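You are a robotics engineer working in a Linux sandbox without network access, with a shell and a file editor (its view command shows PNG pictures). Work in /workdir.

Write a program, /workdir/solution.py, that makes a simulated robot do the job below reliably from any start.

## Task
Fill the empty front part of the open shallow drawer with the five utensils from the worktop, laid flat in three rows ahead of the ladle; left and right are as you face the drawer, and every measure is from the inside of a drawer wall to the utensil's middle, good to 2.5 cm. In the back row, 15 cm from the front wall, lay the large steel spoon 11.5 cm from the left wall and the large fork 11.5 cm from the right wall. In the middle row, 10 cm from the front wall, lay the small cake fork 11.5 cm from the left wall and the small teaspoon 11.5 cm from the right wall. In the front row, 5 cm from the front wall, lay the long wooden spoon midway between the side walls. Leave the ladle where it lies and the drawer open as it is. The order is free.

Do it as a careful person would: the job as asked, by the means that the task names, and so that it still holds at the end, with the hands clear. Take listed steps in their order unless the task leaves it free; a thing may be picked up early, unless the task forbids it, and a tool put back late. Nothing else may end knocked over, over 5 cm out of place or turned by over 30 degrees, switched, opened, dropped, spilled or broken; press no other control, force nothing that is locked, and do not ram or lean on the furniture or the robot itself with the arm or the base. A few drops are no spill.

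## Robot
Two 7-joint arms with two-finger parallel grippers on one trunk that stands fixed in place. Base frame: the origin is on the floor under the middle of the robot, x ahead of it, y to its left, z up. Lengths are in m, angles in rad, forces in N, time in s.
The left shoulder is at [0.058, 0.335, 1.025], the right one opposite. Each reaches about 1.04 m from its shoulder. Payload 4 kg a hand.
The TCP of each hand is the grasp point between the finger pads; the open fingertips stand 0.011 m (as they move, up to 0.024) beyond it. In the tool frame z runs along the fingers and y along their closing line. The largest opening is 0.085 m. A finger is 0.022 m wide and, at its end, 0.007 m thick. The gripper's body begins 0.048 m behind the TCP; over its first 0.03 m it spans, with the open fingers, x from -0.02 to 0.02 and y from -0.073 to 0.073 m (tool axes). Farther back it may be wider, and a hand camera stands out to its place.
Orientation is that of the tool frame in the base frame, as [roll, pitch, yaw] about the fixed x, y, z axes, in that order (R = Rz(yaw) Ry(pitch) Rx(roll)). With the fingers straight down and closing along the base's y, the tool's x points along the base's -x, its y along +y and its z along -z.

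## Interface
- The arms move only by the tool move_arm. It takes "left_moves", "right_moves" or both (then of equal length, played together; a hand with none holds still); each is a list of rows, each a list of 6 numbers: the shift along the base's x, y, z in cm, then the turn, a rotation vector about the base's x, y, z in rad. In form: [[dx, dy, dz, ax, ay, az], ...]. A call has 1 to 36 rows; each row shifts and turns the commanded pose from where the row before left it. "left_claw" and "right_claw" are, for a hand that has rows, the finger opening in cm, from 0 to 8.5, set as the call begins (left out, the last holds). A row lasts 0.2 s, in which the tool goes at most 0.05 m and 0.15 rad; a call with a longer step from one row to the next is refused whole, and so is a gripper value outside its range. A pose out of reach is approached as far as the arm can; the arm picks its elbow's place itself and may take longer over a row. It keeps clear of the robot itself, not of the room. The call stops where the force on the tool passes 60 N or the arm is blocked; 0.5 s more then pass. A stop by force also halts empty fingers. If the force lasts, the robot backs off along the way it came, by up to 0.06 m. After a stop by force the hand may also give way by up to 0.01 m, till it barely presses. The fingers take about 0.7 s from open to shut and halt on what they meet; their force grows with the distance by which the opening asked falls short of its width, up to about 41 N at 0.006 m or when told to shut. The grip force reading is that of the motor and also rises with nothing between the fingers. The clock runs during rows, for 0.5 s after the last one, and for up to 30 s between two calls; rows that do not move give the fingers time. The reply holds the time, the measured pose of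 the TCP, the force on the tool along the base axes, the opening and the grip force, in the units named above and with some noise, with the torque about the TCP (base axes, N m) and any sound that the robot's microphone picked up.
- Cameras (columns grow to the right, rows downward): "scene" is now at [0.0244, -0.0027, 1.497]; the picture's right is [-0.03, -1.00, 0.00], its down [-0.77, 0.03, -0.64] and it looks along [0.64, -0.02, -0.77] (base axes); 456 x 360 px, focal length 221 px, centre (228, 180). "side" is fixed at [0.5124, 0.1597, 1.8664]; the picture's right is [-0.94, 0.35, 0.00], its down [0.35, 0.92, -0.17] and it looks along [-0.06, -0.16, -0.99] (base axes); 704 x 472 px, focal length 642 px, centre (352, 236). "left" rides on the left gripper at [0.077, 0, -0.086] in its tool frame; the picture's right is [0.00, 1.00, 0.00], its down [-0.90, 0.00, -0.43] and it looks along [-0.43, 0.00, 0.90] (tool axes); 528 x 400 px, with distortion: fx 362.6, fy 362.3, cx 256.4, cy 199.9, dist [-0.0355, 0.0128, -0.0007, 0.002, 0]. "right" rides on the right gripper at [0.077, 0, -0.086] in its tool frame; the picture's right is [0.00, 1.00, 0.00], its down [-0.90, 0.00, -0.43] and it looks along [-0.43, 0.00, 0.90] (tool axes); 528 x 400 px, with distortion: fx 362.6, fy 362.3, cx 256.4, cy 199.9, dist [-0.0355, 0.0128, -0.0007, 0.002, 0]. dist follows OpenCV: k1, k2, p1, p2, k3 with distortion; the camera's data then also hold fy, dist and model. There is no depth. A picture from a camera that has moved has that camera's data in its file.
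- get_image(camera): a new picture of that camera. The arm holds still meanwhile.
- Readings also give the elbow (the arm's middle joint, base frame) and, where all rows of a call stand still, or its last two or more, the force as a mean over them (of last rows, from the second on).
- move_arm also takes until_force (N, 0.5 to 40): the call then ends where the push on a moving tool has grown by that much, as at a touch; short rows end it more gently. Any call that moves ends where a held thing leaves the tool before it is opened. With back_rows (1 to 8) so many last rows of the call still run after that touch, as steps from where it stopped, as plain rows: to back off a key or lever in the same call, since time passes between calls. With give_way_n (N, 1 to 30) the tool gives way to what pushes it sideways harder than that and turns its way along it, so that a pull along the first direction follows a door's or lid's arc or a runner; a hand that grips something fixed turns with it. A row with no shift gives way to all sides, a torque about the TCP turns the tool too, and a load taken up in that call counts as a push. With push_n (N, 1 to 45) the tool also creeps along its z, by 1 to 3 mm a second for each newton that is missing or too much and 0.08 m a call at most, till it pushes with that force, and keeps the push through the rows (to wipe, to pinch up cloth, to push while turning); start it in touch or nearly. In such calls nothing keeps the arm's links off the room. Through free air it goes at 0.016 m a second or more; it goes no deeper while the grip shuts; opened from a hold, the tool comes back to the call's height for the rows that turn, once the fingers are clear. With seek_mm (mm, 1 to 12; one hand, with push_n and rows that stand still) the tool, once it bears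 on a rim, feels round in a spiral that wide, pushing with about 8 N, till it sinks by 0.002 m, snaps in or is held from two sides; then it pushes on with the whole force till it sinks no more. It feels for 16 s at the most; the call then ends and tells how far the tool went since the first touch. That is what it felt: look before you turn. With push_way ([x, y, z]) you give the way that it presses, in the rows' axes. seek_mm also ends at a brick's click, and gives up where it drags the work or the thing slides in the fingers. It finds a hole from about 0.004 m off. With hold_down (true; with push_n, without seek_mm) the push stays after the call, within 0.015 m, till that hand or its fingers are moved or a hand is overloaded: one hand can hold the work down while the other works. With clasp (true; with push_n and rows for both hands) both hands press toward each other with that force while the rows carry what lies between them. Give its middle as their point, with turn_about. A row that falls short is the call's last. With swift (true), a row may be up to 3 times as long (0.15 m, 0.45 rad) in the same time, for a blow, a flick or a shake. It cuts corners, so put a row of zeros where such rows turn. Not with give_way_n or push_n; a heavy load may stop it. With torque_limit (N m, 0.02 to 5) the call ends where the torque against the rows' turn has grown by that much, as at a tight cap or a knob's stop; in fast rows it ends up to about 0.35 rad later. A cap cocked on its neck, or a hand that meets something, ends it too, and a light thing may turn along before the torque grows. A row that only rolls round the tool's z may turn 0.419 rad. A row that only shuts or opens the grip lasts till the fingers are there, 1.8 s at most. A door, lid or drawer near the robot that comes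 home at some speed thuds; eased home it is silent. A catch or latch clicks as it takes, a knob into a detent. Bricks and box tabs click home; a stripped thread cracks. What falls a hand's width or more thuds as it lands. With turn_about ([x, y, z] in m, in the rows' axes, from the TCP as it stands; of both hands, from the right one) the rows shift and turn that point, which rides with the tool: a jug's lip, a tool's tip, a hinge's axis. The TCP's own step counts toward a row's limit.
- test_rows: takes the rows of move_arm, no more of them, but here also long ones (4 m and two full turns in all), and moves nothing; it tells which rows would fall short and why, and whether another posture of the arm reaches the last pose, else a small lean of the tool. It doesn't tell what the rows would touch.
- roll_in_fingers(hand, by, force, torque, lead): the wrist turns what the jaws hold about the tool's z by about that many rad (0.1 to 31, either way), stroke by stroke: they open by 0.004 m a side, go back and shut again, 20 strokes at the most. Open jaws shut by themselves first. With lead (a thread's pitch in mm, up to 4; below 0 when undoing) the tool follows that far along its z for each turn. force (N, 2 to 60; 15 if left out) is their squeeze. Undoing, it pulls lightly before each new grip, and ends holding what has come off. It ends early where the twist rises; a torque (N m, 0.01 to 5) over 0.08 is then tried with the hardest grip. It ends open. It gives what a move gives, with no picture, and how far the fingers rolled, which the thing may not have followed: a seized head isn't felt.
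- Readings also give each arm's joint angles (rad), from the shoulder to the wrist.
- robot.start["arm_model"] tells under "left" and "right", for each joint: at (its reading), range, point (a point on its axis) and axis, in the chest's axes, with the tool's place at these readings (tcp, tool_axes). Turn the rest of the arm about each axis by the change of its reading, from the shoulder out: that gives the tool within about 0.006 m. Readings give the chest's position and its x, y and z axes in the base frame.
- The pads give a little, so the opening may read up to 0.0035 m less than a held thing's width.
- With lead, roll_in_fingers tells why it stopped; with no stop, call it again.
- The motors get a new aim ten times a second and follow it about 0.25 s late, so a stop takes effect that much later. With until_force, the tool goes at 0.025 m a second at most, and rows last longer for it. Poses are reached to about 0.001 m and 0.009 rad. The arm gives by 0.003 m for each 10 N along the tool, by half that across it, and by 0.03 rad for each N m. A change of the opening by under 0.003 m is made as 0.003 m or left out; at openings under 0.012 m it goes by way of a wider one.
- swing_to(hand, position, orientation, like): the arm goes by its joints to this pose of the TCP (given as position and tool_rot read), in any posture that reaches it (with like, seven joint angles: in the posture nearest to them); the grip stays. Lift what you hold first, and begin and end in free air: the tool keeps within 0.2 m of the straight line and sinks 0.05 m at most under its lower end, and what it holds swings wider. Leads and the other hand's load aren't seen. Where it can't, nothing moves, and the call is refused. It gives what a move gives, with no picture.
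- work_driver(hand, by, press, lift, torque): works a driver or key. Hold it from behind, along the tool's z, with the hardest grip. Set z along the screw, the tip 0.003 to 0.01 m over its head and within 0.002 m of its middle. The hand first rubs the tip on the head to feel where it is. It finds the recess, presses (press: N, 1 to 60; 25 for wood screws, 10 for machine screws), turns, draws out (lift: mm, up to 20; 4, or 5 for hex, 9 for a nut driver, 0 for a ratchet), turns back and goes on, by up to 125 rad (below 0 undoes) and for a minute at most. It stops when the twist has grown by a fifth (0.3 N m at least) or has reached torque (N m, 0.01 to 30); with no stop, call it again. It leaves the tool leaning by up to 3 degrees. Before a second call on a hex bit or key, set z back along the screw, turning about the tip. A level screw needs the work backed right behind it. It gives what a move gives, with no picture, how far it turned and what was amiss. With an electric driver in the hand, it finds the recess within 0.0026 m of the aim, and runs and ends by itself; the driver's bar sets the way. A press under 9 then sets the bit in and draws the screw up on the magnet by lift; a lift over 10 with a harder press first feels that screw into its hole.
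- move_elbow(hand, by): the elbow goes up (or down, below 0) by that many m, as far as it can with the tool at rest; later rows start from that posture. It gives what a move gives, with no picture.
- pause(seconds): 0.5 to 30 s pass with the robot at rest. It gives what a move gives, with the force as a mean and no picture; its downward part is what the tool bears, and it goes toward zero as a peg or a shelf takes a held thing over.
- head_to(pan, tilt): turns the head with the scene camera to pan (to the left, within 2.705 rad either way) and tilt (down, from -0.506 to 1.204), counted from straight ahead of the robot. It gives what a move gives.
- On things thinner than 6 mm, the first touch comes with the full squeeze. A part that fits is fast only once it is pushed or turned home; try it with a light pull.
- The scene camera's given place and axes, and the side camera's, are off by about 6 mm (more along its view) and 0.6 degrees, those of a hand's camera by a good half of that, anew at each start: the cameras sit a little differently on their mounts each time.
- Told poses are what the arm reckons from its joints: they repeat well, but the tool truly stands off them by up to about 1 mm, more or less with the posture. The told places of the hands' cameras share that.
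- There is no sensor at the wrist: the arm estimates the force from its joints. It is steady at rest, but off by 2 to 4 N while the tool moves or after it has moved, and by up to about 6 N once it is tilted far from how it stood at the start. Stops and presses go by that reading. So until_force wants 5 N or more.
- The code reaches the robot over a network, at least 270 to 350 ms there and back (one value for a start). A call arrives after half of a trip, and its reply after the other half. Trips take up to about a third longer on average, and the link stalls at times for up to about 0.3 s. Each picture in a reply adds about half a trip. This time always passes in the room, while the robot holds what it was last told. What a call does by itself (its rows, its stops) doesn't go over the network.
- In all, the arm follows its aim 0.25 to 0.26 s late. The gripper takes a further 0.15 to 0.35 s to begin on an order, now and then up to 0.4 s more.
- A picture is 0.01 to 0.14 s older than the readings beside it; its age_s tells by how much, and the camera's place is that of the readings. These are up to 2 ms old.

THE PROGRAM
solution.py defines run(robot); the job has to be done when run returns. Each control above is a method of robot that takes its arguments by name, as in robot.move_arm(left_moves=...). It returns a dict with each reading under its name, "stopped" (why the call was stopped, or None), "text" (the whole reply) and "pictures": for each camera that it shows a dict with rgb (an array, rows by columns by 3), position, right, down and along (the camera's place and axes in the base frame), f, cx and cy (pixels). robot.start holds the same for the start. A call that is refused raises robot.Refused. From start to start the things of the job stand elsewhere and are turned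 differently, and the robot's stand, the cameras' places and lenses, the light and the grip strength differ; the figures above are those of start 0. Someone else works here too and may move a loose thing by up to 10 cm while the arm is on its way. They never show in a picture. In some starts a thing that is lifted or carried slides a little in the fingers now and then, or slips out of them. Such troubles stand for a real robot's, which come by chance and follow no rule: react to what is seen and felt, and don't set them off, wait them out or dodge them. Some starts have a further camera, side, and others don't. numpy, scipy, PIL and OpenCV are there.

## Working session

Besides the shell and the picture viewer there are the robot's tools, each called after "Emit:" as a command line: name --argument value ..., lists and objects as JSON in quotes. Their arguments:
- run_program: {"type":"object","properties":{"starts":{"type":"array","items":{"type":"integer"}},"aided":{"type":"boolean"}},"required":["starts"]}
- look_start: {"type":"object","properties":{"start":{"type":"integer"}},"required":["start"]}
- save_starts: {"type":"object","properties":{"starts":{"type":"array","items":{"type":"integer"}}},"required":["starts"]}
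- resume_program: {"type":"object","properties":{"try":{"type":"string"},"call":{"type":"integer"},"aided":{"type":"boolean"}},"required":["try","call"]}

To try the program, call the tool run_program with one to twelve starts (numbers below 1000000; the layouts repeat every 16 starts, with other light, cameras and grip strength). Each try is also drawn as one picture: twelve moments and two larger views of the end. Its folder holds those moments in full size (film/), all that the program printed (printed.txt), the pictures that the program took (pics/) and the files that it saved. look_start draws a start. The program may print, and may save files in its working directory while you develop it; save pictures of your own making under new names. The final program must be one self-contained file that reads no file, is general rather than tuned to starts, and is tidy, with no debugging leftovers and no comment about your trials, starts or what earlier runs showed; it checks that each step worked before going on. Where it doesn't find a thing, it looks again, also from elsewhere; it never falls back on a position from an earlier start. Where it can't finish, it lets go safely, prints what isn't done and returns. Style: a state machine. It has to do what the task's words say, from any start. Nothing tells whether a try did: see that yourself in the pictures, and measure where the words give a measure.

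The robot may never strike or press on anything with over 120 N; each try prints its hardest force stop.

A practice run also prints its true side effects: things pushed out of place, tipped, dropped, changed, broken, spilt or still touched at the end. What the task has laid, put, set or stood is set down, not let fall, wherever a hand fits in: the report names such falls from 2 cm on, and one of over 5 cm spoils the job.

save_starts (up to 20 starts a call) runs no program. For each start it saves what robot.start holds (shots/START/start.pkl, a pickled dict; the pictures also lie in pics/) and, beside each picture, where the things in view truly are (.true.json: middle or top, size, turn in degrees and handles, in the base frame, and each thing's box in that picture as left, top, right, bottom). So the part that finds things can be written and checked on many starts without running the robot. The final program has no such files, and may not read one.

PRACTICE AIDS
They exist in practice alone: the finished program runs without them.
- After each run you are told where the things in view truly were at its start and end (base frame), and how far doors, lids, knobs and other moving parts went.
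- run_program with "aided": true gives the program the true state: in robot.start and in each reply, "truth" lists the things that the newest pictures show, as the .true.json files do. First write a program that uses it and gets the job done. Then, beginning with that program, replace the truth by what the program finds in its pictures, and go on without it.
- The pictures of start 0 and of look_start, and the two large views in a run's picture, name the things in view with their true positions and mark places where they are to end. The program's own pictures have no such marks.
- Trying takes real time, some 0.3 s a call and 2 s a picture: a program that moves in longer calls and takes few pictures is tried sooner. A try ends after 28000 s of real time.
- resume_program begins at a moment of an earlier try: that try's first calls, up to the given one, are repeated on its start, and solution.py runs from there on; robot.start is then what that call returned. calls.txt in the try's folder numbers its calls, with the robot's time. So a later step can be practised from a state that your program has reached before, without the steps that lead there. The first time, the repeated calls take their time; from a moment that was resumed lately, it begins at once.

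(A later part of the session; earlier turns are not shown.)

View /tmp/m.png

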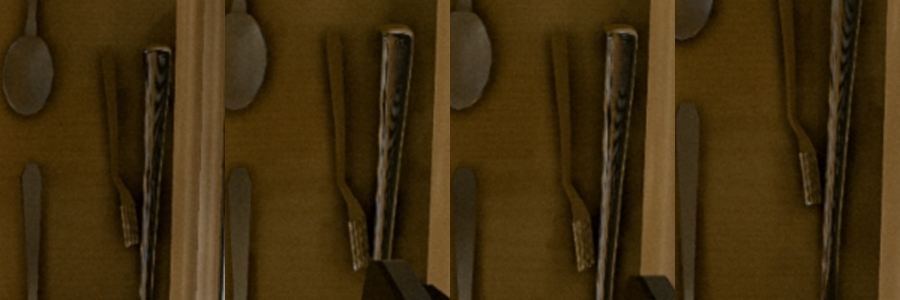

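```bash
cd /workdir; ls; ls dev src; wc -l src/*; cat dev/build.sh; cat src/10_models.py src/20_arm.py
```

```text
dev
pics
runs
shots
solution.py
src
start0
dev:
a.png
aided_job.py
avg.py
avgshape.py
b.png
build.sh
build_aided.sh
caltest.py
cands.pkl
chaos.py
common.py
cov.pkl
data.py
dettest.py
ev.py
evalfind.py
evalfollow.py
evalk.py
evalscene.py
evcmp.py
find.pkl
leantest.py
lines.py
logm.py
logs.py
m_left0.png
m_left1.png
m_right0.png
m_right1.png
m_scene0.png
m_scene1.png
m_side0.png
m_side1.png
mkcands.py
mont.py
plantest.py
resume_patch.py
resume_relay.py
resume_run.py
section.py
showk.py
showworst.py
slidetest.py
slips.py
spy.py
summ.py
t1.py
t2.py
t3.py
trace.py
truth.py
truth_vision.py
tune.py
vis.py
vlib.py
worst.pkl

src:
10_models.py
20_arm.py
30_vision.py
40_plan.py
50_job.py
  231 src/10_models.py
  182 src/20_arm.py
  306 src/30_vision.py
  212 src/40_plan.py
  337 src/50_job.py
 1268 total
cd /workdir
cat src/10_models.py src/20_arm.py src/30_vision.py src/40_plan.py src/50_job.py > solution.py
[ -n "$1" ] && cat dev/spy.py >> solution.py
[ "$1" = chaos ] && (echo "CHAOS_P=$2; CHAOS_SEED=${3:-0}"; cat dev/chaos.py) >> solution.py
python3 -c "import solution"
"""Lays the five utensils from the worktop in three rows in the open drawer.

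The drawer and the utensils are found by fitting their outlines to the edges in the
hand cameras' pictures. A state machine then takes one utensil at a time, sets it down
by touch, and ends by measuring all five against the drawer's walls.

Lengths are in metres and angles in radians. A hand's pose is [x, y, z, yaw, roll, tilt]:
with roll and tilt zero the fingers point down and the camera is on the side `yaw`;
roll leans the hand about that direction, and tilt raises the camera's side.
"""
from contextlib import suppress
from dataclasses import dataclass, replace
from enum import Enum, auto
from functools import lru_cache
from itertools import product

import cv2
import numpy as np
from scipy.spatial.distance import cdist
from scipy.spatial.transform import Rotation

UP = np.array([0.0, 0.0, 1.0])
FINGERS_DOWN = np.diag([1.0, -1.0, -1.0])

# The drawer's shape: inner half width, and its walls' heights over the floor and thicknesses.
HALF_WIDTH = 0.2275
SIDE_HEIGHT, SIDE_THICKNESS = 0.077, 0.010
FRONT_HEIGHT, FRONT_THICKNESS = 0.088, 0.0215
WORKTOP_THICKNESS, TRIM_WIDTH = 0.042, 0.016
DRAWER_DROP = 0.136  # from the worktop down to the drawer's floor
# The ladle may lie anywhere behind the back row, so the hand keeps out of this cylinder.
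LADLE_DISTANCE, LADLE_RADIUS = 0.235, 0.033

FROM_SIDE_WALL = 0.115
WELL_PLACED, TOLERANCE = 0.012, 0.022

WORKTOP_DEPTH = 0.40
CELL, DIRECTIONS = 0.002, 12
FAINT_EDGE, PLAIN_EDGE, STRONG_EDGE = 0.003, 0.03, 0.1
DOUBTFUL_SCORE, SURE_SCORE = 0.3, 0.45
# The outline of a fingertip as its camera sees it, from the middle of the pad's end, in tool axes.
FINGERTIP = np.array([(0.011, 0.0065, -0.012), (0.011, 0.0065, -0.003), (0.0104, 0.0065, -0.0017),
                      (0.0104, 0, -0.0017), (0.008, 0, 0), (-0.008, 0, 0), (-0.011, 0, -0.003),
                      (-0.011, 0, -0.022)])

PARK_JOINTS = [-0.5, 0.0, 0.1, 1.7, 0.0, 1.5, 2.2]  # far from all the joints' limits
FULL_OPENING = 0.085
RELEASE_GAP = 0.009
ARM_REACH, HAND_LENGTH = 0.715, 0.31
ROLLS, TILTS = np.radians(range(-24, 25, 4)), np.radians(range(-24, 25, 8))
TRAVEL_HEIGHT = 0.035
HOVER_HEIGHT = 0.03
TOUCH_FORCE, PRESS_DEPTH = 6.0, 0.003
VIEW_DISTANCE, WIDE_VIEW_DISTANCE = 0.34, 0.42
AWKWARD = 6.0  # the cost of a plan from which on the utensil is first slid to a better place
MAX_TRIES, MAX_TROUBLES, MAX_STEPS = 16, 5, 600


def wrap(angle, period=2 * np.pi):
    return (angle + period / 2) % period - period / 2


def heading(yaw):
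    return np.array([np.cos(yaw), np.sin(yaw), 0.0])


def turn_about_z(yaw):
    return np.column_stack([heading(yaw), heading(yaw + np.pi / 2), UP])


def along_lines(corners, step):
    """Evenly spread points on a polyline, and its direction at each of them."""
    corners = np.asarray(corners, float)
    at = np.r_[0, np.cumsum(np.linalg.norm(np.diff(corners, axis=0), axis=1))]
    number = max(1, round(at[-1] / step))
    marks = (np.arange(number) + 0.5) * at[-1] / number
    piece = np.searchsorted(at, marks) - 1
    ways = (corners[piece + 1] - corners[piece]) / np.diff(at)[piece, None]
    return corners[piece] + ways * (marks - at[piece])[:, None], ways


# ---------------------------------------------------------------- the things


class Utensil:
    """A utensil's shape and its place in the drawer.

    `profile` lists (distance from the middle toward the head, half width, height) from the
    handle's end to the head's. `grips` lists (distance, width), the surest first: the steel
    handles are wedges that squeeze out of the fingertips, so the heads are gripped.
    These are too thin for a rolled hand to take, but they settle flat when one sets them down.
    """

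    def __init__(self, name, row, side, profile, grips, steel=True):
        self.name, self.row, self.side = name, row, side
        self.grips, self.steel = grips, steel
        self.profile = np.array(profile, float)
        self.length = self.profile[-1, 0] - self.profile[0, 0]
        loop = np.vstack([self.profile, self.profile[::-1] * [1, -1, 1], self.profile[:1]])
        self.outline, self.ways = along_lines(loop, 0.002)
        # The outline in ten parts: its two ends, and four stretches on either side.
        stretch = np.digitize(self.outline[:, 0] / self.length, (-0.48, -0.15, 0.13, 0.3, 0.48))
        labels = np.where(stretch % 5, stretch * np.sign(self.outline[:, 1]), stretch + 10)
        self.parts = labels == np.unique(labels)[:, None]
        self.head = stretch >= 3


def oval(start, end, half_width, height):
    angles = np.linspace(0.25, np.pi - 0.15, 11)
    middle, radius = (start + end) / 2, (end - start) / 2
    return [(middle - radius * np.cos(a), half_width * np.sin(a), height) for a in angles]


def steel_handle(scale):
    return [(-0.0955 * scale, 0.004 * scale, 0.002), (-0.085 * scale, 0.0077 * scale, 0.002),
            (0.025 * scale, 0.0026 * scale, 0.009)]


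def spoon_profile(scale):
    return steel_handle(scale) + oval(0.036 * scale, 0.0955 * scale, 0.019 * scale, 0.006)


def fork_profile(scale):
    return steel_handle(scale) + [(0.042 * scale, 0.0052 * scale, 0.004),
                                  (0.056 * scale, 0.0118 * scale, 0.002),
                                  (0.095 * scale, 0.0118 * scale, 0.004)]


# Back row first, so that the fingers never have to open between two laid rows.
UTENSILS = [
    Utensil("spoon", 0.15, 1, spoon_profile(1.0),
            [(0.063, 0.038), (0.053, 0.037), (0.078, 0.036)]),
    Utensil("fork", 0.15, -1, fork_profile(1.0),
            [(0.060, 0.024), (0.045, 0.024), (0.078, 0.024)]),
    Utensil("cake fork", 0.10, 1, fork_profile(0.763),
            [(0.047, 0.018), (0.035, 0.018), (0.058, 0.018)]),
    Utensil("teaspoon", 0.10, -1, spoon_profile(0.686),
            [(0.044, 0.026), (0.052, 0.026)]),
    Utensil("wooden spoon", 0.05, 0,
            [(-0.150, 0.003, 0.006), (-0.144, 0.0065, 0.006)] + oval(0.065, 0.1505, 0.024, 0.008),
            [(0.030, 0.013), (0.0, 0.013), (0.045, 0.013), (-0.03, 0.013)], steel=False),
]


@dataclass(frozen=True, eq=False)
class Sighting:
    """Where a utensil lies: its middle on the surface below it, and its head's direction."""
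    utensil: Utensil
    middle: np.ndarray
    yaw: float
    score: float = 0.0
    visible: np.ndarray = None  # which points of its outline were in sight

    def is_whole(self):
        return self.visible.mean() > 0.85

    def point(self, distance):
        return self.middle + distance * heading(self.yaw)

    def outline(self):
        return self.middle + self.utensil.outline @ turn_about_z(self.yaw).T

    def shift_from(self, other):
        """How far the end that moved most lies from where it lay in the other sighting."""
        ends = (-self.utensil.length / 2, self.utensil.length / 2)
        return max(np.linalg.norm(self.point(s) - other.point(s)) for s in ends)

    def ways(self):
        return self.utensil.ways @ turn_about_z(self.yaw).T

    def holds(self, points, margin):
        """Which points lie within the outline, widened by the margin."""
        along, across, _ = ((points - self.middle) @ turn_about_z(self.yaw)).T
        half_width = np.interp(along, *self.utensil.profile.T[:2])
        return (np.abs(along) < self.utensil.length / 2 + margin) & (np.abs(across) < half_width + margin)


@dataclass(frozen=True)
class Kitchen:
    """The drawer and the worktop. Local axes: from the middle of the front wall's inside,
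    u toward the back, v to the left, and z as in the base frame."""
    x: float
    y: float
    yaw: float
    floor: float
    top: float
    edge: float

    def to_base(self, local):
        return np.asarray(local) @ turn_about_z(self.yaw).T + [self.x, self.y, 0.0]

    def to_local(self, points):
        return (np.asarray(points) - [self.x, self.y, 0.0]) @ turn_about_z(self.yaw)

    def in_drawer(self, point):
        return point[2] < (self.floor + self.top) / 2

    def goal(self, utensil):
        return self.to_base([utensil.row, utensil.side * (HALF_WIDTH - FROM_SIDE_WALL), self.floor])

    def misplacement(self, sighting):
        """How far the utensil's middle is from its goal, or one of its ends from its row."""
        if not self.in_drawer(sighting.middle):
            return np.inf
        u, v, _ = (sighting.middle - self.goal(sighting.utensil)) @ turn_about_z(self.yaw)
        skew = sighting.utensil.length / 2 * abs(np.cos(sighting.yaw - self.yaw))
        return max(np.hypot(u, v), abs(u) + skew)

    def in_the_way(self, sighting, utensil):
        """Whether the sighted utensil lies where another, or the fingers round it, are to go."""
        room = Sighting(utensil, self.goal(utensil), self.yaw + np.pi / 2)
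        turned = replace(room, yaw=room.yaw + np.pi)
        return self.in_drawer(sighting.middle) and any(
            place.holds(sighting.outline(), 0.014).any() for place in (room, turned))

    def clearances(self, points):
        """Least distances of points in or over the drawer from the furniture and from the ladle."""
        local = self.to_local(points).reshape(-1, 3)
        local[:, 1] = np.abs(local[:, 1])
        boxes = [((-FRONT_THICKNESS, -1, 0), (0, 1, self.floor + FRONT_HEIGHT)),
                 ((0, HALF_WIDTH, 0), (1, HALF_WIDTH + SIDE_THICKNESS, self.floor + SIDE_HEIGHT)),
                 ((self.edge, -1, self.top - WORKTOP_THICKNESS), (1, 1, self.top))]
        least = np.inf
        for low, high in boxes:
            out = np.maximum(low - local, local - high)
            signed = np.linalg.norm(np.maximum(out, 0), axis=1) + np.minimum(out.max(axis=1), 0)
            least = min(least, signed.min())
        ladle = np.hypot(local[:, 0] - LADLE_DISTANCE, local[:, 2] - self.floor - LADLE_RADIUS)
        return least, ladle.min() - LADLE_RADIUS


# ---------------------------------------------------------------- the arms


class Blocked(Exception):
    """A move was stopped or fell short."""


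class Dropped(Exception):
    """The held utensil has left the fingers."""


def tool_axes(pose):
    yaw, roll, tilt = pose[3:]
    return Rotation.from_euler("ZXY", [yaw, roll, -tilt]).as_matrix() @ FINGERS_DOWN


def tip_depth(opening):
    """How far the fingertips stand beyond the TCP; they swing on links 57 mm long."""
    return np.sqrt(0.0568 ** 2 - (opening / 2 - 0.0054) ** 2) - 0.0327


@lru_cache(maxsize=None)
def hand_points(opening):
    """Points on the fingers, the hand's body and its camera, in tool axes."""
    half, tip = opening / 2, tip_depth(opening)
    finger = [(0.011, half + 0.007, tip), (0.011, half + 0.014, tip - 0.02),
              (0.014, half + 0.018, tip - 0.04), (0.018, half + 0.032, tip - 0.05),
              (0.020, 0.068, -0.072), (0.020, 0.066, -0.085), (0.035, 0.040, -0.095),
              (0.035, 0.040, -0.2)]
    body = [(0.02, 0, -0.048), (0.045, 0, -0.08), (0.045, 0, -0.2)]
    camera = [(0.045, 0.024, -0.10), (0.098, 0.024, -0.075), (0.11, 0.024, -0.105)]
    finger, body, camera = (along_lines(part, 0.005)[0] for part in (finger, body, camera))
    return np.vstack([finger * [a, b, 1] for a in (1, -1) for b in (1, -1)]
                     + [body, body * [-1, 1, 1], camera, camera * [1, -1, 1]])


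def touching_pose(point, angles, opening):
    """The pose with the fingers round a utensil lying at `point`, one tip on its surface."""
    x, y, z = tool_axes([0, 0, 0, *angles]).T
    tips_height = 0.011 * abs(x[2]) + (opening / 2 + 0.007) * abs(y[2])
    tips = point + 0.004 * UP + z * (tips_height - 0.004) / z[2]
    return np.r_[tips - z * tip_depth(opening), angles]


def pressing_pose(point, angles):
    """The pose with the lowest edge of the shut fingertips at `point`."""
    axes = tool_axes([0, 0, 0, *angles])
    edge = np.r_[-np.sign(axes[2, :2].round(3)) * [0.011, 0.007], tip_depth(0.0)]
    return np.r_[point - axes @ edge, angles]


def lifted(pose, height):
    return pose + np.r_[UP * height, 0, 0, 0]


def drawn_back(pose, height):
    """The pose this much higher, following the hand's lean toward or away from the robot."""
    fingers = tool_axes(pose)[:, 2]
    return pose + height * np.array([fingers[0] / fingers[2], 0, 1, 0, 0, 0])


def eased(corners):
    """Poses one row apart through the corners, with a gentle start and stop."""
    changes = np.diff(corners, axis=0)
    rows = np.maximum(np.linalg.norm(changes[:, :3], axis=1) / 0.03, np.abs(changes[:, 3:]).sum(axis=1) / 0.09)
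    at = np.r_[0, np.cumsum(rows)]
    share = np.linspace(0, 1, int(at[-1]) + 2)[1:]
    return [np.array([np.interp(at[-1] * (3 - 2 * k) * k * k, at, column) for column in corners.T])
            for k in share]


class Arm:
    def __init__(self, robot, name):
        self.robot, self.name = robot, name
        self.side = 1 if name == "left" else -1
        # With the camera on the inner side, the wrist can turn far either way.
        self.inward = -self.side * np.pi / 2
        self.shoulder = np.add(robot.start["chest position"],
                               robot.start["arm_model"][name]["point"][1])
        self.holding = False
        self.camera_shift = np.zeros(3)
        self.read(robot.start)

    def read(self, reply):
        self.axes = Rotation.from_euler("xyz", reply[self.name + "_tool_rot"]).as_matrix()
        yaw, roll, pitch = Rotation.from_matrix(self.axes @ FINGERS_DOWN).as_euler("ZXY")
        self.pose = np.r_[reply[self.name + "_position"], self.near_inward(yaw), roll, -pitch]
        self.opening = reply[self.name + "_gripper_width"]
        self.joints = np.array(reply[self.name + "_joint angles"])

    def near_inward(self, yaw):
        return self.inward + wrap(yaw - self.inward)

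    def overreach(self, pose):
        """By how much the wrist would be too far from the shoulder."""
        wrist = pose[:3] - HAND_LENGTH * tool_axes(pose)[:, 2]
        return np.linalg.norm(wrist - self.shoulder) - ARM_REACH

    def send(self, rows, opening=None, **options):
        options[self.name + "_moves"] = [[float(value) for value in row] for row in rows]
        if opening is not None:
            options[self.name + "_claw"] = float(np.clip(opening * 100, 0, FULL_OPENING * 100))
        reply = self.robot.move_arm(**options)
        self.read(reply)
        stopped = reply["stopped"] or ""
        if self.holding and ("left the tool" in stopped or self.opening < 0.004):
            self.holding = False
            raise Dropped("the utensil slipped out of the fingers")
        return stopped

    @staticmethod
    def rows_through(path):
        turns = Rotation.from_matrix([tool_axes(pose) for pose in path])
        return np.hstack([np.diff(np.array(path)[:, :3], axis=0) * 100,
                          (turns[1:] * turns[:-1].inv()).as_rotvec()])

    def move(self, *legs, opening=None, exact=True):
        """Goes along the legs, each a pose or a list of poses, and stops at the end of each."""
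        path = [self.pose]
        for leg in legs:
            path += eased(np.vstack([path[-1], leg]))
        rows = self.rows_through(path)
        for first in range(0, len(rows), 36):
            stopped = self.send(rows[first:first + 36], opening)
            if stopped:
                raise Blocked(stopped)
        miss = self.pose - path[-1]
        if exact and (np.linalg.norm(miss[:3]) > 0.008 or np.abs(miss[3:]).max() > 0.06):
            raise Blocked("the pose is out of reach")

    def nudge(self, height):
        """Shifts the commanded pose up or down, also against a surface."""
        self.send(self.rows_through([self.pose, lifted(self.pose, height)]))

    def press_on(self, pose):
        """Creeps down through the pose until the hand is borne, and leaves it pressing lightly.

        The force reading can feign a touch, so a touch counts only if a small push further
        does not lower the hand. Tells whether there was one.
        """
        for _ in range(5):
            path = [self.pose]
            for goal in (lifted(pose, 0.008), lifted(pose, -0.015)):
                if goal[2] < self.pose[2] - 0.001:
                    steps = min(18, int(np.linalg.norm((goal - path[-1])[:3]) / 0.004) + 1)
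                    path += list(np.linspace(path[-1], goal, steps + 1)[1:])
            if len(path) == 1 or not self.send(self.rows_through(path), until_force=TOUCH_FORCE):
                return False
            height = self.pose[2]
            self.nudge(-PRESS_DEPTH)
            if height - self.pose[2] < 0.6 * PRESS_DEPTH:
                return True
        return False

    def set_opening(self, opening):
        return self.send([np.zeros(6)], opening)

    def park(self):
        """Goes aside, and there unwinds the joints if they are far from their easy posture."""
        pose = np.array([0.30, 0.50 * self.side, 1.12, self.inward, 0, 0])
        self.move(pose, opening=FULL_OPENING, exact=False)
        if np.abs(self.joints - PARK_JOINTS).max() > 1.2:
            orientation = Rotation.from_matrix(tool_axes(pose)).as_euler("xyz")
            with suppress(self.robot.Refused):
                self.read(self.robot.swing_to(hand=self.name, position=pose[:3].tolist(),
                                              orientation=orientation.tolist(), like=PARK_JOINTS))

    def look(self):
        return View(self.robot.get_image(camera=self.name)["pictures"][self.name], self)

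    def viewing_pose(self, point, distance, yaw=None):
        """A pose within reach from which the camera looks at a point from nearly above."""
        yaw = self.inward if yaw is None else yaw
        options = []
        for roll, tilt in product(np.radians(range(-35, 36, 5)), np.radians([-10, 0, 10, 20, 30])):
            axes = tool_axes([0, 0, 0, yaw, roll, tilt])
            sight = axes @ [-0.38, 0, 0.925]
            pose = np.r_[point - distance * sight - axes @ [0.077, 0, -0.086], yaw, roll, tilt]
            options.append((100 * max(self.overreach(pose), 0) + sight[2], pose))
        return min(options, key=lambda option: option[0])[1]
```

```bash
cd /workdir; cat src/30_vision.py
```

```text
# ---------------------------------------------------------------- seeing


def brightness_and_warmth(rgb, blur):
    """Two logarithmic channels, whose differences are free of the light's strength and colour."""
    red, green, blue = cv2.split(np.log(cv2.GaussianBlur(rgb.astype(np.float32), (0, 0), blur) + 12))
    return cv2.merge([(red + green + blue) / 3, 0.8 * (red - blue)])


def edge_map(rgb, blur, half):
    """Per pixel, the strength of the edge there, and that times cosine and sine of twice its angle.

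    Only crests of the contrast count, which leaves out soft shadows; a crest of `half` gives 0.5.
    """
    channels = brightness_and_warmth(rgb, blur)
    dx, dy = (cv2.Sobel(channels, -1, *order, scale=blur / 8) for order in ((1, 0), (0, 1)))
    xx, xy, yy = ((a * b).sum(axis=2) for a, b in ((dx, dx), (dx, dy), (dy, dy)))
    contrast, normal = np.sqrt(xx + yy), np.arctan2(2 * xy, xx - yy) / 2
    rows, columns = np.indices(contrast.shape, np.float32)
    beside = [cv2.remap(contrast, columns + step * np.cos(normal), rows + step * np.sin(normal),
                        cv2.INTER_LINEAR, borderMode=cv2.BORDER_REPLICATE) for step in (-2 * blur, 2 * blur)]
    crest = np.maximum(contrast - (beside[0] + beside[1]) / 2, 0)
    strength = crest / (crest + half)
    return cv2.merge([strength, -strength * np.cos(2 * normal), -strength * np.sin(2 * normal)])


def edge_strength(edges, angle):
    """From 0 to 1, how plainly an edge runs at this angle."""
    agreement = edges[..., 1] * np.cos(2 * angle) + edges[..., 2] * np.sin(2 * angle)
    return np.maximum(1.5 * agreement - 0.5 * edges[..., 0], 0)


def grid_peak(score, start, steps, counts):
    """The peak of a score within so many steps of the start, to a ninth of a step."""
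    for _ in range(3):
        grid = start + np.array(list(product(*(range(-n, n + 1) for n in counts)))) * steps
        start = grid[np.argmax(np.concatenate([score(part) for part in np.array_split(grid, len(grid) // 1000 + 1)]))]
        steps, counts = np.divide(steps, 3), np.minimum(counts, 2)
    return start


class View:
    """A picture with its camera, and the hand that carries it, if any."""

    def __init__(self, picture, arm=None):
        self.picture, self.arm, self.rgb = picture, arm, np.asarray(picture["rgb"])
        self.axes = np.column_stack([picture["right"], picture["down"], picture["along"]])
        self.edge_maps = {}
        self.free = np.zeros(self.rgb.shape[:2], np.uint8)
        self.free[3:-3, 3:-3] = 1
        if arm:
            self.tcp, self.tool_axes, self.opening = arm.pose[:3], arm.axes, arm.opening
            self.mask_fingers()

    @property
    def position(self):
        shift = self.tool_axes @ self.arm.camera_shift if self.arm else 0.0
        return np.asarray(self.picture["position"]) + shift

    def mask_fingers(self):
        half, tip = self.opening / 2, tip_depth(self.opening)
        corners = np.array([(x, half + y, tip + z) for x in (-0.013, 0.013) for y, z in (
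            (-0.001, 0.001), (0.009, 0.001), (0.018, -0.02), (0.035, -0.05), (-0.001, -0.045))])
        for side in (1, -1):
            pixels = self.project(self.tcp + (corners * [1, side, 1]) @ self.tool_axes.T)
            corner = [[self.rgb.shape[1] * (side > 0), y] for y in (pixels[:, 1].min() + 90, 1000)]
            cv2.fillConvexPoly(self.free, cv2.convexHull(np.vstack([pixels, corner]).astype(np.int32)), 0)

    def project(self, points):
        camera = self.picture
        local = (points - self.position) @ self.axes
        x, y = np.moveaxis(np.clip(local[..., :2] / np.maximum(local[..., 2:], 1e-3), -2, 2), -1, 0)
        k1, k2, p1, p2, k3 = camera.get("dist", np.zeros(5))
        r2 = x * x + y * y
        radial = 1 + r2 * (k1 + r2 * (k2 + r2 * k3))
        x, y = (x * radial + 2 * p1 * x * y + p2 * (r2 + 2 * x * x),
                y * radial + 2 * p2 * x * y + p1 * (r2 + 2 * y * y))
        return np.stack([camera["cx"] + camera["f"] * x,
                         camera["cy"] + camera.get("fy", camera["f"]) * y], axis=-1)

    @staticmethod
    def sample(image, pixels, interpolation=cv2.INTER_LINEAR, borderValue=0):
        grid = pixels.reshape(-1, pixels.shape[-2], 2).astype(np.float32)
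        return cv2.remap(image, grid, None, interpolation, borderValue=borderValue).reshape(pixels.shape[:-1] + image.shape[2:])

    def shows(self, points):
        return self.sample(self.free, self.project(points), cv2.INTER_NEAREST) > 0

    def edges_at(self, points, ways, blur, half):
        """The strength of edges that run through the points in these directions."""
        if (blur, half) not in self.edge_maps:
            self.edge_maps[blur, half] = edge_map(self.rgb, blur, half)
        typical = points.reshape(-1, *points.shape[-2:]).mean(axis=0)
        across, down = (self.project(typical + 0.001 * ways) - self.project(typical)).T
        edges = self.sample(self.edge_maps[blur, half], self.project(points))
        return edge_strength(edges, np.arctan2(down, across))

    def paling(self, first, second):
        """From -1 to 1, how much paler the second points are; wood is dark in the blue channel."""
        blue = np.log(cv2.GaussianBlur(self.rgb[..., 2].astype(np.float32), (0, 0), 0.8) + 12)
        blue[self.free == 0] = np.nan
        pair = [self.sample(blue, self.project(points), borderValue=np.nan) for points in (first, second)]
        return np.nan_to_num(np.tanh((pair[1] - pair[0]) / 0.6))

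    def warmth_at(self, points):
        return np.median(brightness_and_warmth(self.sample(self.rgb, self.project(points))[None], 1.0)[..., 1])


def sample_lines(lines, step):
    return tuple(np.vstack(part) for part in zip(*(along_lines(line, step) for line in lines)))


def calibrate_camera(arm, views):
    """Finds how the camera sits off its told place, from the open fingertips in its pictures."""
    half, tip = views[0].opening / 2, tip_depth(views[0].opening)
    outline = FINGERTIP + [0, half, tip]
    points, ways = sample_lines([outline, outline * [1, -1, 1]], 0.001)

    def score(shifts, blur):
        offsets = points - shifts[:, None]
        return np.mean([view.edges_at(view.tcp + offsets @ view.tool_axes.T, ways @ view.tool_axes.T,
                                      blur, STRONG_EDGE).mean(axis=-1) for view in views], axis=0)

    arm.camera_shift = np.zeros(3)
    rough = grid_peak(lambda shifts: score(shifts, 2.5), np.zeros(3), 0.0015, [8, 8, 9])
    arm.camera_shift = grid_peak(lambda shifts: score(shifts, 1.2), rough, 0.0005, [3, 3, 3])


def trust(view, kitchen, points, in_drawer):
    """How much an edge counts at these points of the worktop or of the drawer's floor.

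    It is nothing out of sight, and less where the worktop's trim or the ladle may feign a utensil.
    """
    local, camera = kitchen.to_local(points), kitchen.to_local(view.position)
    past_edge = local[..., 0] - kitchen.edge
    if not in_drawer:
        return (view.shows(points) & (past_edge > -0.04)) * np.where(past_edge > TRIM_WIDTH + 0.003, 1, 0.6)

    def sight_line(z):
        return local + (camera - local) * ((z - local[..., 2:]) / (camera[2] - local[..., 2:]))

    back = np.maximum(sight_line(kitchen.top), sight_line(kitchen.top - WORKTOP_THICKNESS))[..., 0]
    front = np.minimum(local, sight_line(kitchen.floor + FRONT_HEIGHT))[..., 0]
    side = np.maximum(np.abs(local), np.abs(sight_line(kitchen.floor + SIDE_HEIGHT)))[..., 1]
    unhidden = (back < kitchen.edge - 0.003) & (front > 0.003) & (side < HALF_WIDTH - 0.003)
    return (view.shows(points) & unhidden) * np.where(past_edge < 0, 1, 0.6)


def surface_edges(view, kitchen, in_drawer):
    """A top view of a surface: its points and, for each direction, how plainly an edge runs near them."""
    level = kitchen.floor if in_drawer else kitchen.top
    low, high = (0.0, kitchen.edge + 0.07) if in_drawer else (kitchen.edge, kitchen.edge + WORKTOP_DEPTH)
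    us = np.arange(low, high, CELL / 2)
    vs = kitchen.to_local(view.position)[1] + np.arange(-0.4, 0.4, CELL / 2)
    points = kitchen.to_base(np.stack(np.broadcast_arrays(us, vs[:, None], level + 0.004), axis=-1))
    weights = trust(view, kitchen, points, in_drawer)
    column, row, width, height = cv2.boundingRect((weights > 0).astype(np.uint8))
    if min(width, height) < 20:
        return None, None
    weights = np.ceil(weights) if in_drawer else weights
    points, weights = (array[row:row + height, column:column + width] for array in (points, weights))
    edges = edge_map(view.sample(view.rgb, view.project(points)), 1.2, 2 * FAINT_EDGE)
    maps = []
    for angle in np.arange(DIRECTIONS) * np.pi / DIRECTIONS:
        strength = cv2.dilate((edge_strength(edges, angle) * weights).astype(np.float32), np.ones((2, 2)))
        maps.append((cv2.GaussianBlur(strength, (0, 0), 0.8)[::2, ::2] * 255).astype(np.uint16))
    return points[::2, ::2] - 0.004 * UP, np.array(maps)


def outline_matches(kitchen, utensil, points, maps):
    """The likeliest places and turns of a utensil in a top view."""
    margin = int(utensil.length / 2 / CELL) + 3
    padded = np.pad(maps, ((0, 0), (margin, margin), (margin, margin)))
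    rows, columns = maps.shape[1:]
    best, best_turn = np.zeros((rows, columns), np.float32), np.zeros((rows, columns))
    left = utensil.outline[:, 1] > 0
    groups = [np.flatnonzero((utensil.head == head) & (left == side))
              for head, side in product((False, True), repeat=2)]
    for turn in np.arange(0, 2 * np.pi, 0.006 / utensil.length):
        cells = np.rint(utensil.outline @ turn_about_z(turn).T / CELL).astype(int) + margin
        angles = np.arctan2(utensil.ways[:, 1], utensil.ways[:, 0]) + turn
        bins = np.rint(angles * DIRECTIONS / np.pi).astype(int) % DIRECTIONS
        score = 1.0
        for group in groups:
            total = np.zeros((rows, columns), np.uint16)
            chosen = group[np.linspace(0, len(group) - 1, 14).astype(int)]
            for (column, row, _), direction in zip(cells[chosen], bins[chosen]):
                total += padded[direction, row:row + rows, column:column + columns]
            score = score * (total * np.float32(1 / 255 / len(chosen)))
        best_turn[score > best] = turn
        best = np.maximum(best, score)
    peaks = np.argwhere((best == cv2.dilate(best, np.ones((7, 7)))) & (best > 0.2 ** 4))
    peaks = sorted(map(tuple, peaks), key=lambda peak: -best[peak])[:4]
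    return [Sighting(utensil, points[peak], wrap(best_turn[peak] + kitchen.yaw)) for peak in peaks]


def fit_outline(view, kitchen, guess, blur):
    """Shifts and turns a utensil's outline until it lies on the picture's edges, and scores it."""
    utensil, frame = guess.utensil, turn_about_z(guess.yaw)
    points, ways = guess.outline(), guess.ways()
    toward_head = utensil.outline[:, :1] / utensil.length
    # Edges across the utensil are few, and they alone tell where it lies lengthwise.
    weights = trust(view, kitchen, points, kitchen.in_drawer(guess.middle)) * (1 + 3 * np.abs(utensil.ways[:, 1]))

    def score(changes):
        forward, head, tail = changes.T[..., None, None]
        sideways = (head + tail) / 2 + (head - tail) * toward_head
        moved = points + forward * frame[:, 0] + sideways * frame[:, 1]
        return view.edges_at(moved, ways, blur, PLAIN_EDGE) @ weights

    forward, head, tail = grid_peak(score, np.zeros(3), [0.0015, 0.001, 0.001], [4, 5, 4])
    fit = replace(guess, middle=guess.middle + frame[:, :2] @ [forward, (head + tail) / 2],
                  yaw=guess.yaw + (head - tail) / utensil.length)
    return scored(view, kitchen, fit, blur)


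def scored(view, kitchen, sighting, blur):
    """The sighting with a score from 0 to 1: how well edges bear out its outline's weakest parts."""
    outline, ways, in_drawer = sighting.outline(), sighting.ways(), kitchen.in_drawer(sighting.middle)
    weights, outward = trust(view, kitchen, outline, in_drawer), np.cross(UP, ways)
    visible = weights > 0
    nearby = outline + np.multiply.outer([-0.001, 0, 0.001], outward)
    edges = view.edges_at(nearby, ways, blur, FAINT_EDGE).max(axis=0) * weights
    means = sorted(edges[part & visible].mean() for part in sighting.utensil.parts if visible[part].mean() > 0.4)
    if len(means) < 4 or not visible[sighting.utensil.head].any():
        return replace(sighting, score=0.0, visible=visible)
    # Steel is greyer than the drawer, and not much warmer in colour than the worktop.
    inside, outside = (view.warmth_at((outline + step * outward)[visible]) for step in (-0.003, 0.008))
    too_warm = (inside - outside - (0.0 if in_drawer else 0.42)) * sighting.utensil.steel
    return replace(sighting, score=np.mean(means[:3]) * np.interp(too_warm, (0, 0.2), (1, 0.6)), visible=visible)


def find_utensils(view, kitchen):
    """The utensils that a view shows, in full or in part, on the worktop or in the drawer."""
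    fits = []
    for in_drawer in (False, True):
        points, maps = surface_edges(view, kitchen, in_drawer)
        if points is not None:
            fits += [fit_outline(view, kitchen, guess, 1.0) for utensil in UTENSILS
                     for guess in outline_matches(kitchen, utensil, points, maps)]
    found = {}
    for fit in sorted(fits, key=lambda fit: -fit.score):
        # The same edges cannot belong to two utensils, so the better fit keeps them.
        own = fit.visible & ~np.any([other.holds(fit.outline(), 0.003) for other in found.values()], axis=0)
        if fit.score > DOUBTFUL_SCORE and own.mean() > max(0.4, 0.55 * fit.visible.mean()):
            found.setdefault((fit.utensil, fit.is_whole()), fit)
    return list(found.values())


def follow_utensil(view, kitchen, sighting):
    """The utensil as seen from just above it, or None if it no longer lies about where it was."""
    fit = fit_outline(view, kitchen, sighting, 2.8)
    return fit if fit.score > min(0.75 * sighting.score, SURE_SCORE) else None


def kitchen_lines(kitchen):
    """Points on the rims of the drawer and the worktop, and for each the way to its paler side."""
    front, side = kitchen.floor + FRONT_HEIGHT, kitchen.floor + SIDE_HEIGHT
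    across = [(0, kitchen.floor, -1), (0, front, -1), (-FRONT_THICKNESS, front, 1),
              (kitchen.edge + TRIM_WIDTH, kitchen.top, 1), (kitchen.edge, kitchen.top, 1),
              (kitchen.edge + 0.002, kitchen.top - WORKTOP_THICKNESS, 1)]
    lengthwise = [(HALF_WIDTH, kitchen.floor, 1), (HALF_WIDTH, side, 1), (HALF_WIDTH + SIDE_THICKNESS, side, -1)]
    marks = [(u, v, z, way, 0, 0) for u, z, way in across for v in np.linspace(-0.22, 0.22, 16)]
    marks += [(u, sign * v, z, 0, sign * way, 0) for v, z, way in lengthwise
              for u in np.linspace(0.02, 0.18, 10) for sign in (1, -1)]
    points, ways = np.hsplit(np.array(marks), 2)
    return kitchen.to_base(points), ways @ turn_about_z(kitchen.yaw).T


def fit_lines(views, kitchen, width, steps, counts):
    """Moves the kitchen onto the views' rims: along x, y and z, about z, and by the drawer's opening.

    Returns the kitchen and, from 0 to 1, how plainly its rims show in contrasts over this width.
    """
    points, ways = kitchen_lines(kitchen)
    turning = np.cross(UP, points - [kitchen.x, kitchen.y, 0])
    opening = np.outer(kitchen.to_local(points)[:, 0] > kitchen.edge - 0.001, heading(kitchen.yaw))

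    def score(changes):
        moved = points + changes[:, None, :3] + changes[:, 3:4, None] * turning + changes[:, 4:, None] * opening
        return sum(view.paling(moved - ways * width / 2, moved + ways * width / 2).sum(axis=1) for view in views)

    x, y, z, yaw, edge = change = grid_peak(score, np.zeros(5), steps, counts)
    quality = score(change[None])[0] / max(sum(view.shows(points).sum() for view in views), 1)
    return Kitchen(kitchen.x + x, kitchen.y + y, kitchen.yaw + yaw,
                   kitchen.floor + z, kitchen.top + z, kitchen.edge + edge), quality


def locate_kitchen(view):
    """Roughly where the open drawer is, anywhere within the arms' reach."""
    middle_of_reach = Kitchen(0.32, 0.0, 0.0, 0.78, 0.78 + DRAWER_DROP, 0.22)
    rough, _ = fit_lines([view], middle_of_reach, 0.014, [0.01, 0.008, 0.015, 0.05, 0.0], [20, 30, 4, 3, 0])
    return fit_lines([view], rough, 0.008, [0.005, 0.003, 0.008, 0.015, 0.01], [3, 2, 2, 1, 2])[0]


def fit_kitchen(views, guess):
    """The kitchen as the hand cameras see it, or None if they don't bear the guess out."""
    rough, _ = fit_lines(views, guess, 0.009, [0.005, 0.005, 0.008, 0.02, 0.008], [8, 5, 7, 1, 2])
    kitchen, quality = fit_lines(views, rough, 0.004, [0.0015, 0.0015, 0.002, 0.005, 0.002], [2, 2, 3, 2, 2])
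    return kitchen if quality > SURE_SCORE else None


def refit_drawer(views, kitchen):
    """The kitchen with the drawer as far out as it is now."""
    fit, quality = fit_lines(views, kitchen, 0.005, [0.003, 0, 0, 0, 0.003], [12, 0, 0, 0, 12])
    return fit if quality > SURE_SCORE else kitchen
```

```bash
cd /workdir; cat src/40_plan.py
```

```text
# ---------------------------------------------------------------- planning


@dataclass(frozen=True, eq=False)
class Plan:
    """How one arm takes a utensil and lays it down again."""
    arm: Arm
    distance: float  # of the grip from the utensil's middle, toward its head
    width: float
    opening: float
    flipped: bool  # the camera is on the handle's side
    pick: np.ndarray
    cost: float
    goal: np.ndarray = None
    place: np.ndarray = None


def shortfall(have, want):
    """A cost that grows quickly as a clearance falls under what is wanted."""
    return (np.maximum(want - have, 0) / 0.004) ** 2


def tightness(kitchen, pose, opening, heights=(0, 0.025, 0.05, 0.075, 0.1)):
    """The cost of the hand's nearness to things on its way down to a pose in the drawer."""
    points = hand_points(opening) @ tool_axes(pose).T
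    furniture, ladle = kitchen.clearances([points + drawn_back(pose, h)[:3] for h in heights])
    return shortfall(furniture, 0.015) + min(shortfall(ladle, 0.01), AWKWARD)


def finger_clearance(point, yaw, opening, neighbours):
    """Distance between the open fingers' footprint and the other utensils."""
    local = np.abs((neighbours - point) @ turn_about_z(yaw))[:, :2]
    return (local - [0.012, opening / 2 + 0.010]).max(axis=1).min(initial=1.0)


def outlines_beside(kitchen, point, sightings):
    """Points on the outlines of the utensils that lie on the same surface as the point."""
    return np.vstack([np.empty((0, 3))] + [
        sighting.outline() for sighting in sightings
        if kitchen.in_drawer(sighting.middle) == kitchen.in_drawer(point)])


def ways_to_pick(kitchen, arms, sighting, neighbours, failed_grips):
    """Every arm, grip and lean by which the utensil can be taken, as plans without a goal."""
    leans = list(product([0.0], TILTS[1:-1]) if sighting.utensil.steel else product(ROLLS, TILTS))
    for rank, (distance, width) in enumerate(sighting.utensil.grips):
        point = sighting.point(distance)
        crowding, opening = min(
            (shortfall(finger_clearance(point, sighting.yaw, width + gap, neighbours), 0.005)
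             + 0.2 * shortfall(gap, 0.018), width + gap) for gap in (0.009, 0.012, 0.015, 0.018))
        grip_cost = 0.5 * rank + crowding + 1.5 * failed_grips.count(distance)
        if not kitchen.in_drawer(point):
            grip_cost += shortfall(kitchen.to_local(point)[0], kitchen.edge + 0.005)
        for arm, flipped in product(arms, (False, True)):
            yaw = arm.near_inward(sighting.yaw + flipped * np.pi)
            if abs(yaw - arm.inward) > np.radians(100):
                continue
            for roll, tilt in leans:
                pick = touching_pose(point, (yaw, roll, tilt), opening)
                overreach = arm.overreach(drawn_back(pick, TRAVEL_HEIGHT))
                # A lean lifts part of the fingertips off the surface, the more so on a wide grip.
                cost = (grip_cost + shortfall(-overreach, 0.0) + 2 * overreach
                        + abs(tilt) + (3 * tilt) ** 2
                        + 2 * abs(roll) + (roll * (width + 0.007) / 0.004) ** 2)
                yield Plan(arm, distance, width, opening, flipped, pick, cost)


def laying_pose(kitchen, plan, middle, roll):
    """The pose in which the held utensil lies along the rows, with its middle at this point."""
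    yaw = plan.arm.inward + kitchen.yaw
    point = middle + heading(yaw) * (-plan.distance if plan.flipped else plan.distance)
    return touching_pose(point, (yaw, roll, plan.pick[5]), plan.width)


def way_to_place(kitchen, plan, goal, rolls):
    """The cost and pose of laying a utensil down, rolled no more than the furniture demands."""
    options = []
    for roll in rolls:
        place = laying_pose(kitchen, plan, goal, roll)
        cost = shortfall(-plan.arm.overreach(place), 0.0) + 2 * abs(roll)
        if kitchen.in_drawer(goal):
            cost += tightness(kitchen, place, plan.width + RELEASE_GAP)
        options.append((cost, place))
    return min(options, key=lambda option: option[0])


def gate_pose(kitchen, plan, utensil):
    """The pose low in the drawer's roomy middle by which a utensil enters or leaves it.

    The utensil is thus never held high over its own place.
    """
    u, v = (0.10, 0.0) if utensil.steel else (0.135, 0.045 * plan.arm.side)
    return lifted(laying_pose(kitchen, plan, kitchen.to_base([u, v, kitchen.floor]), 0.0), TRAVEL_HEIGHT)


def best_plan(kitchen, picks, sighting, goal):
    best, placings = None, {}
    for plan in picks:
        if best is not None and plan.cost > min(best.cost, AWKWARD):
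            break
        rolls = ROLLS if sighting.utensil.steel else [plan.pick[4]]
        key = plan.arm.name, plan.distance, plan.flipped, plan.pick[5], rolls[0]
        if key not in placings:
            placings[key] = way_to_place(kitchen, plan, goal, rolls)
        cost, place = placings[key]
        if kitchen.in_drawer(sighting.middle):
            last = (lifted(place, TRAVEL_HEIGHT) if kitchen.in_drawer(goal)
                    else gate_pose(kitchen, plan, sighting.utensil))
            halfway = (lifted(plan.pick, TRAVEL_HEIGHT) + last) / 2
            cost += 0.6 * max(tightness(kitchen, plan.pick, plan.opening),
                              tightness(kitchen, halfway, plan.width, [0]))
        if best is None or plan.cost + cost < best.cost:
            best = replace(plan, cost=plan.cost + cost, goal=goal, place=place)
    return best


def free_spot(kitchen, sighting, others):
    """A place at the worktop's front where a utensil can lie along the edge, clear of others."""
    def cost(spot):
        outline = Sighting(sighting.utensil, spot, kitchen.yaw - np.pi / 2).outline()
        gap = cdist(outline, outlines_beside(kitchen, spot, others)).min(initial=1.0)
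        return shortfall(gap, 0.03) + np.linalg.norm(spot - sighting.middle)

    return min((kitchen.to_base([kitchen.edge + 0.055, v, kitchen.top])
                for v in (-0.3, -0.2, -0.12, 0.12, 0.2, 0.3)), key=cost)


def make_plan(kitchen, arms, sighting, others, failed_grips, goal_is_free):
    """The best way to lay a utensil at its goal or, for the time being, at the worktop's front.

    It goes there if its goal is taken. The wooden spoon also goes there if it cannot be
    gripped with the lean that the drawer's front wall demands of the hand that lays it.
    """
    neighbours = outlines_beside(kitchen, sighting.middle, others)
    picks = sorted(ways_to_pick(kitchen, arms, sighting, neighbours, failed_grips),
                   key=lambda plan: plan.cost)
    plan = best_plan(kitchen, picks, sighting, kitchen.goal(sighting.utensil))
    if goal_is_free and (plan.cost <= AWKWARD or sighting.utensil.steel):
        return plan
    return best_plan(kitchen, picks, sighting, free_spot(kitchen, sighting, others))


def route(kitchen, plan, sighting):
    """The poses by which a utensil is carried: low over each surface, and between the two
    only where the drawer is below."""
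    end = [drawn_back(plan.place, TRAVEL_HEIGHT)]
    if kitchen.in_drawer(sighting.middle) == kitchen.in_drawer(plan.goal):
        return end
    gate = gate_pose(kitchen, plan, sighting.utensil)
    high = lifted(gate, kitchen.top - kitchen.floor)
    _, v, z = kitchen.to_local(high[:3])
    for shift in np.arange(0, 0.1, 0.01):
        brink = np.r_[kitchen.to_base([kitchen.edge + 0.04, v + shift * plan.arm.side, z]), gate[3:]]
        if plan.arm.overreach(brink) < 0:
            break
    return ([brink, high, gate] if kitchen.in_drawer(plan.goal) else [gate, high, brink]) + end


def roomier_shift(kitchen, sighting, neighbours):
    """A short shift after which there is room for the hand at the utensil's grip."""
    in_drawer = kitchen.in_drawer(sighting.middle)
    distance, width = sighting.utensil.grips[0]
    best_u = np.clip(sighting.utensil.row, 0.09, 0.125) if in_drawer else kitchen.edge + 0.08

    def cost(shift):
        point, outline = sighting.point(distance) + shift, sighting.outline() + shift
        u, v, _ = kitchen.to_local(point)
        total = 200 * max(abs(u - best_u) - 0.015, 0) + 10 * np.linalg.norm(shift)
        total += min(shortfall(finger_clearance(point, sighting.yaw, width + 0.015, neighbours), 0.005), 4)
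        total += min(shortfall(cdist(outline, neighbours).min(initial=1.0), 0.008), 2)
        if in_drawer:
            local = kitchen.to_local(outline)
            total += (100 * max(abs(v) - 0.15, 0) + 3 * shortfall(local[:, 0].min(), 0.008)
                      + 3 * shortfall(HALF_WIDTH - np.abs(local[:, 1]).max(), 0.008))
        return total

    steps = np.arange(-0.06, 0.061, 0.015)
    return min((np.array([x, y, 0.0]) for x, y in product(steps, steps) if np.hypot(x, y) > 0.02),
               key=cost)


def plan_slide(kitchen, arms, sighting, others):
    """The arm and the two poses by which shut fingertips slide a utensil to a roomier place."""
    neighbours = outlines_beside(kitchen, sighting.middle, others)
    shift = np.r_[roomier_shift(kitchen, sighting, neighbours), 0, 0, 0]
    leans = [(0, 0)] + [pair for lean in (-0.45, -0.3, -0.15, 0.15, 0.3, 0.45)
                        for pair in ((lean, 0), (0, lean))]
    options = []
    for share in (0.0, -0.15, -0.3, -0.42, 0.33):
        point = sighting.point(share * sighting.utensil.length)
        point_cost = 3 * abs(share) + shortfall(cdist([point], neighbours).min(initial=1.0), 0.016)
        if not kitchen.in_drawer(point):
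            point_cost += shortfall(kitchen.to_local(point)[0], kitchen.edge + 0.01)
        for arm, turn, (roll, tilt) in product(arms, np.radians([-90, -45, 0, 45, 90]), leans):
            pose = pressing_pose(point + 0.006 * UP, (arm.inward + turn, roll, tilt))
            overreach = arm.overreach(drawn_back(pose, TRAVEL_HEIGHT))
            cost = (point_cost + shortfall(-overreach, 0.0) + 2 * overreach
                    + 4 * abs(roll + tilt) + 0.2 * abs(turn))
            options.append((cost, arm, pose))

    best = (np.inf, None, None)
    for cost, arm, pose in sorted(options, key=lambda option: option[0]):
        if cost > best[0]:
            break
        if kitchen.in_drawer(sighting.middle):
            cost += max(tightness(kitchen, end, 0.0) for end in (pose, pose + shift))
        if cost < best[0]:
            best = cost, arm, pose
    cost, arm, pose = best
    return (arm, pose, pose + shift) if cost < 3 * AWKWARD else None
```

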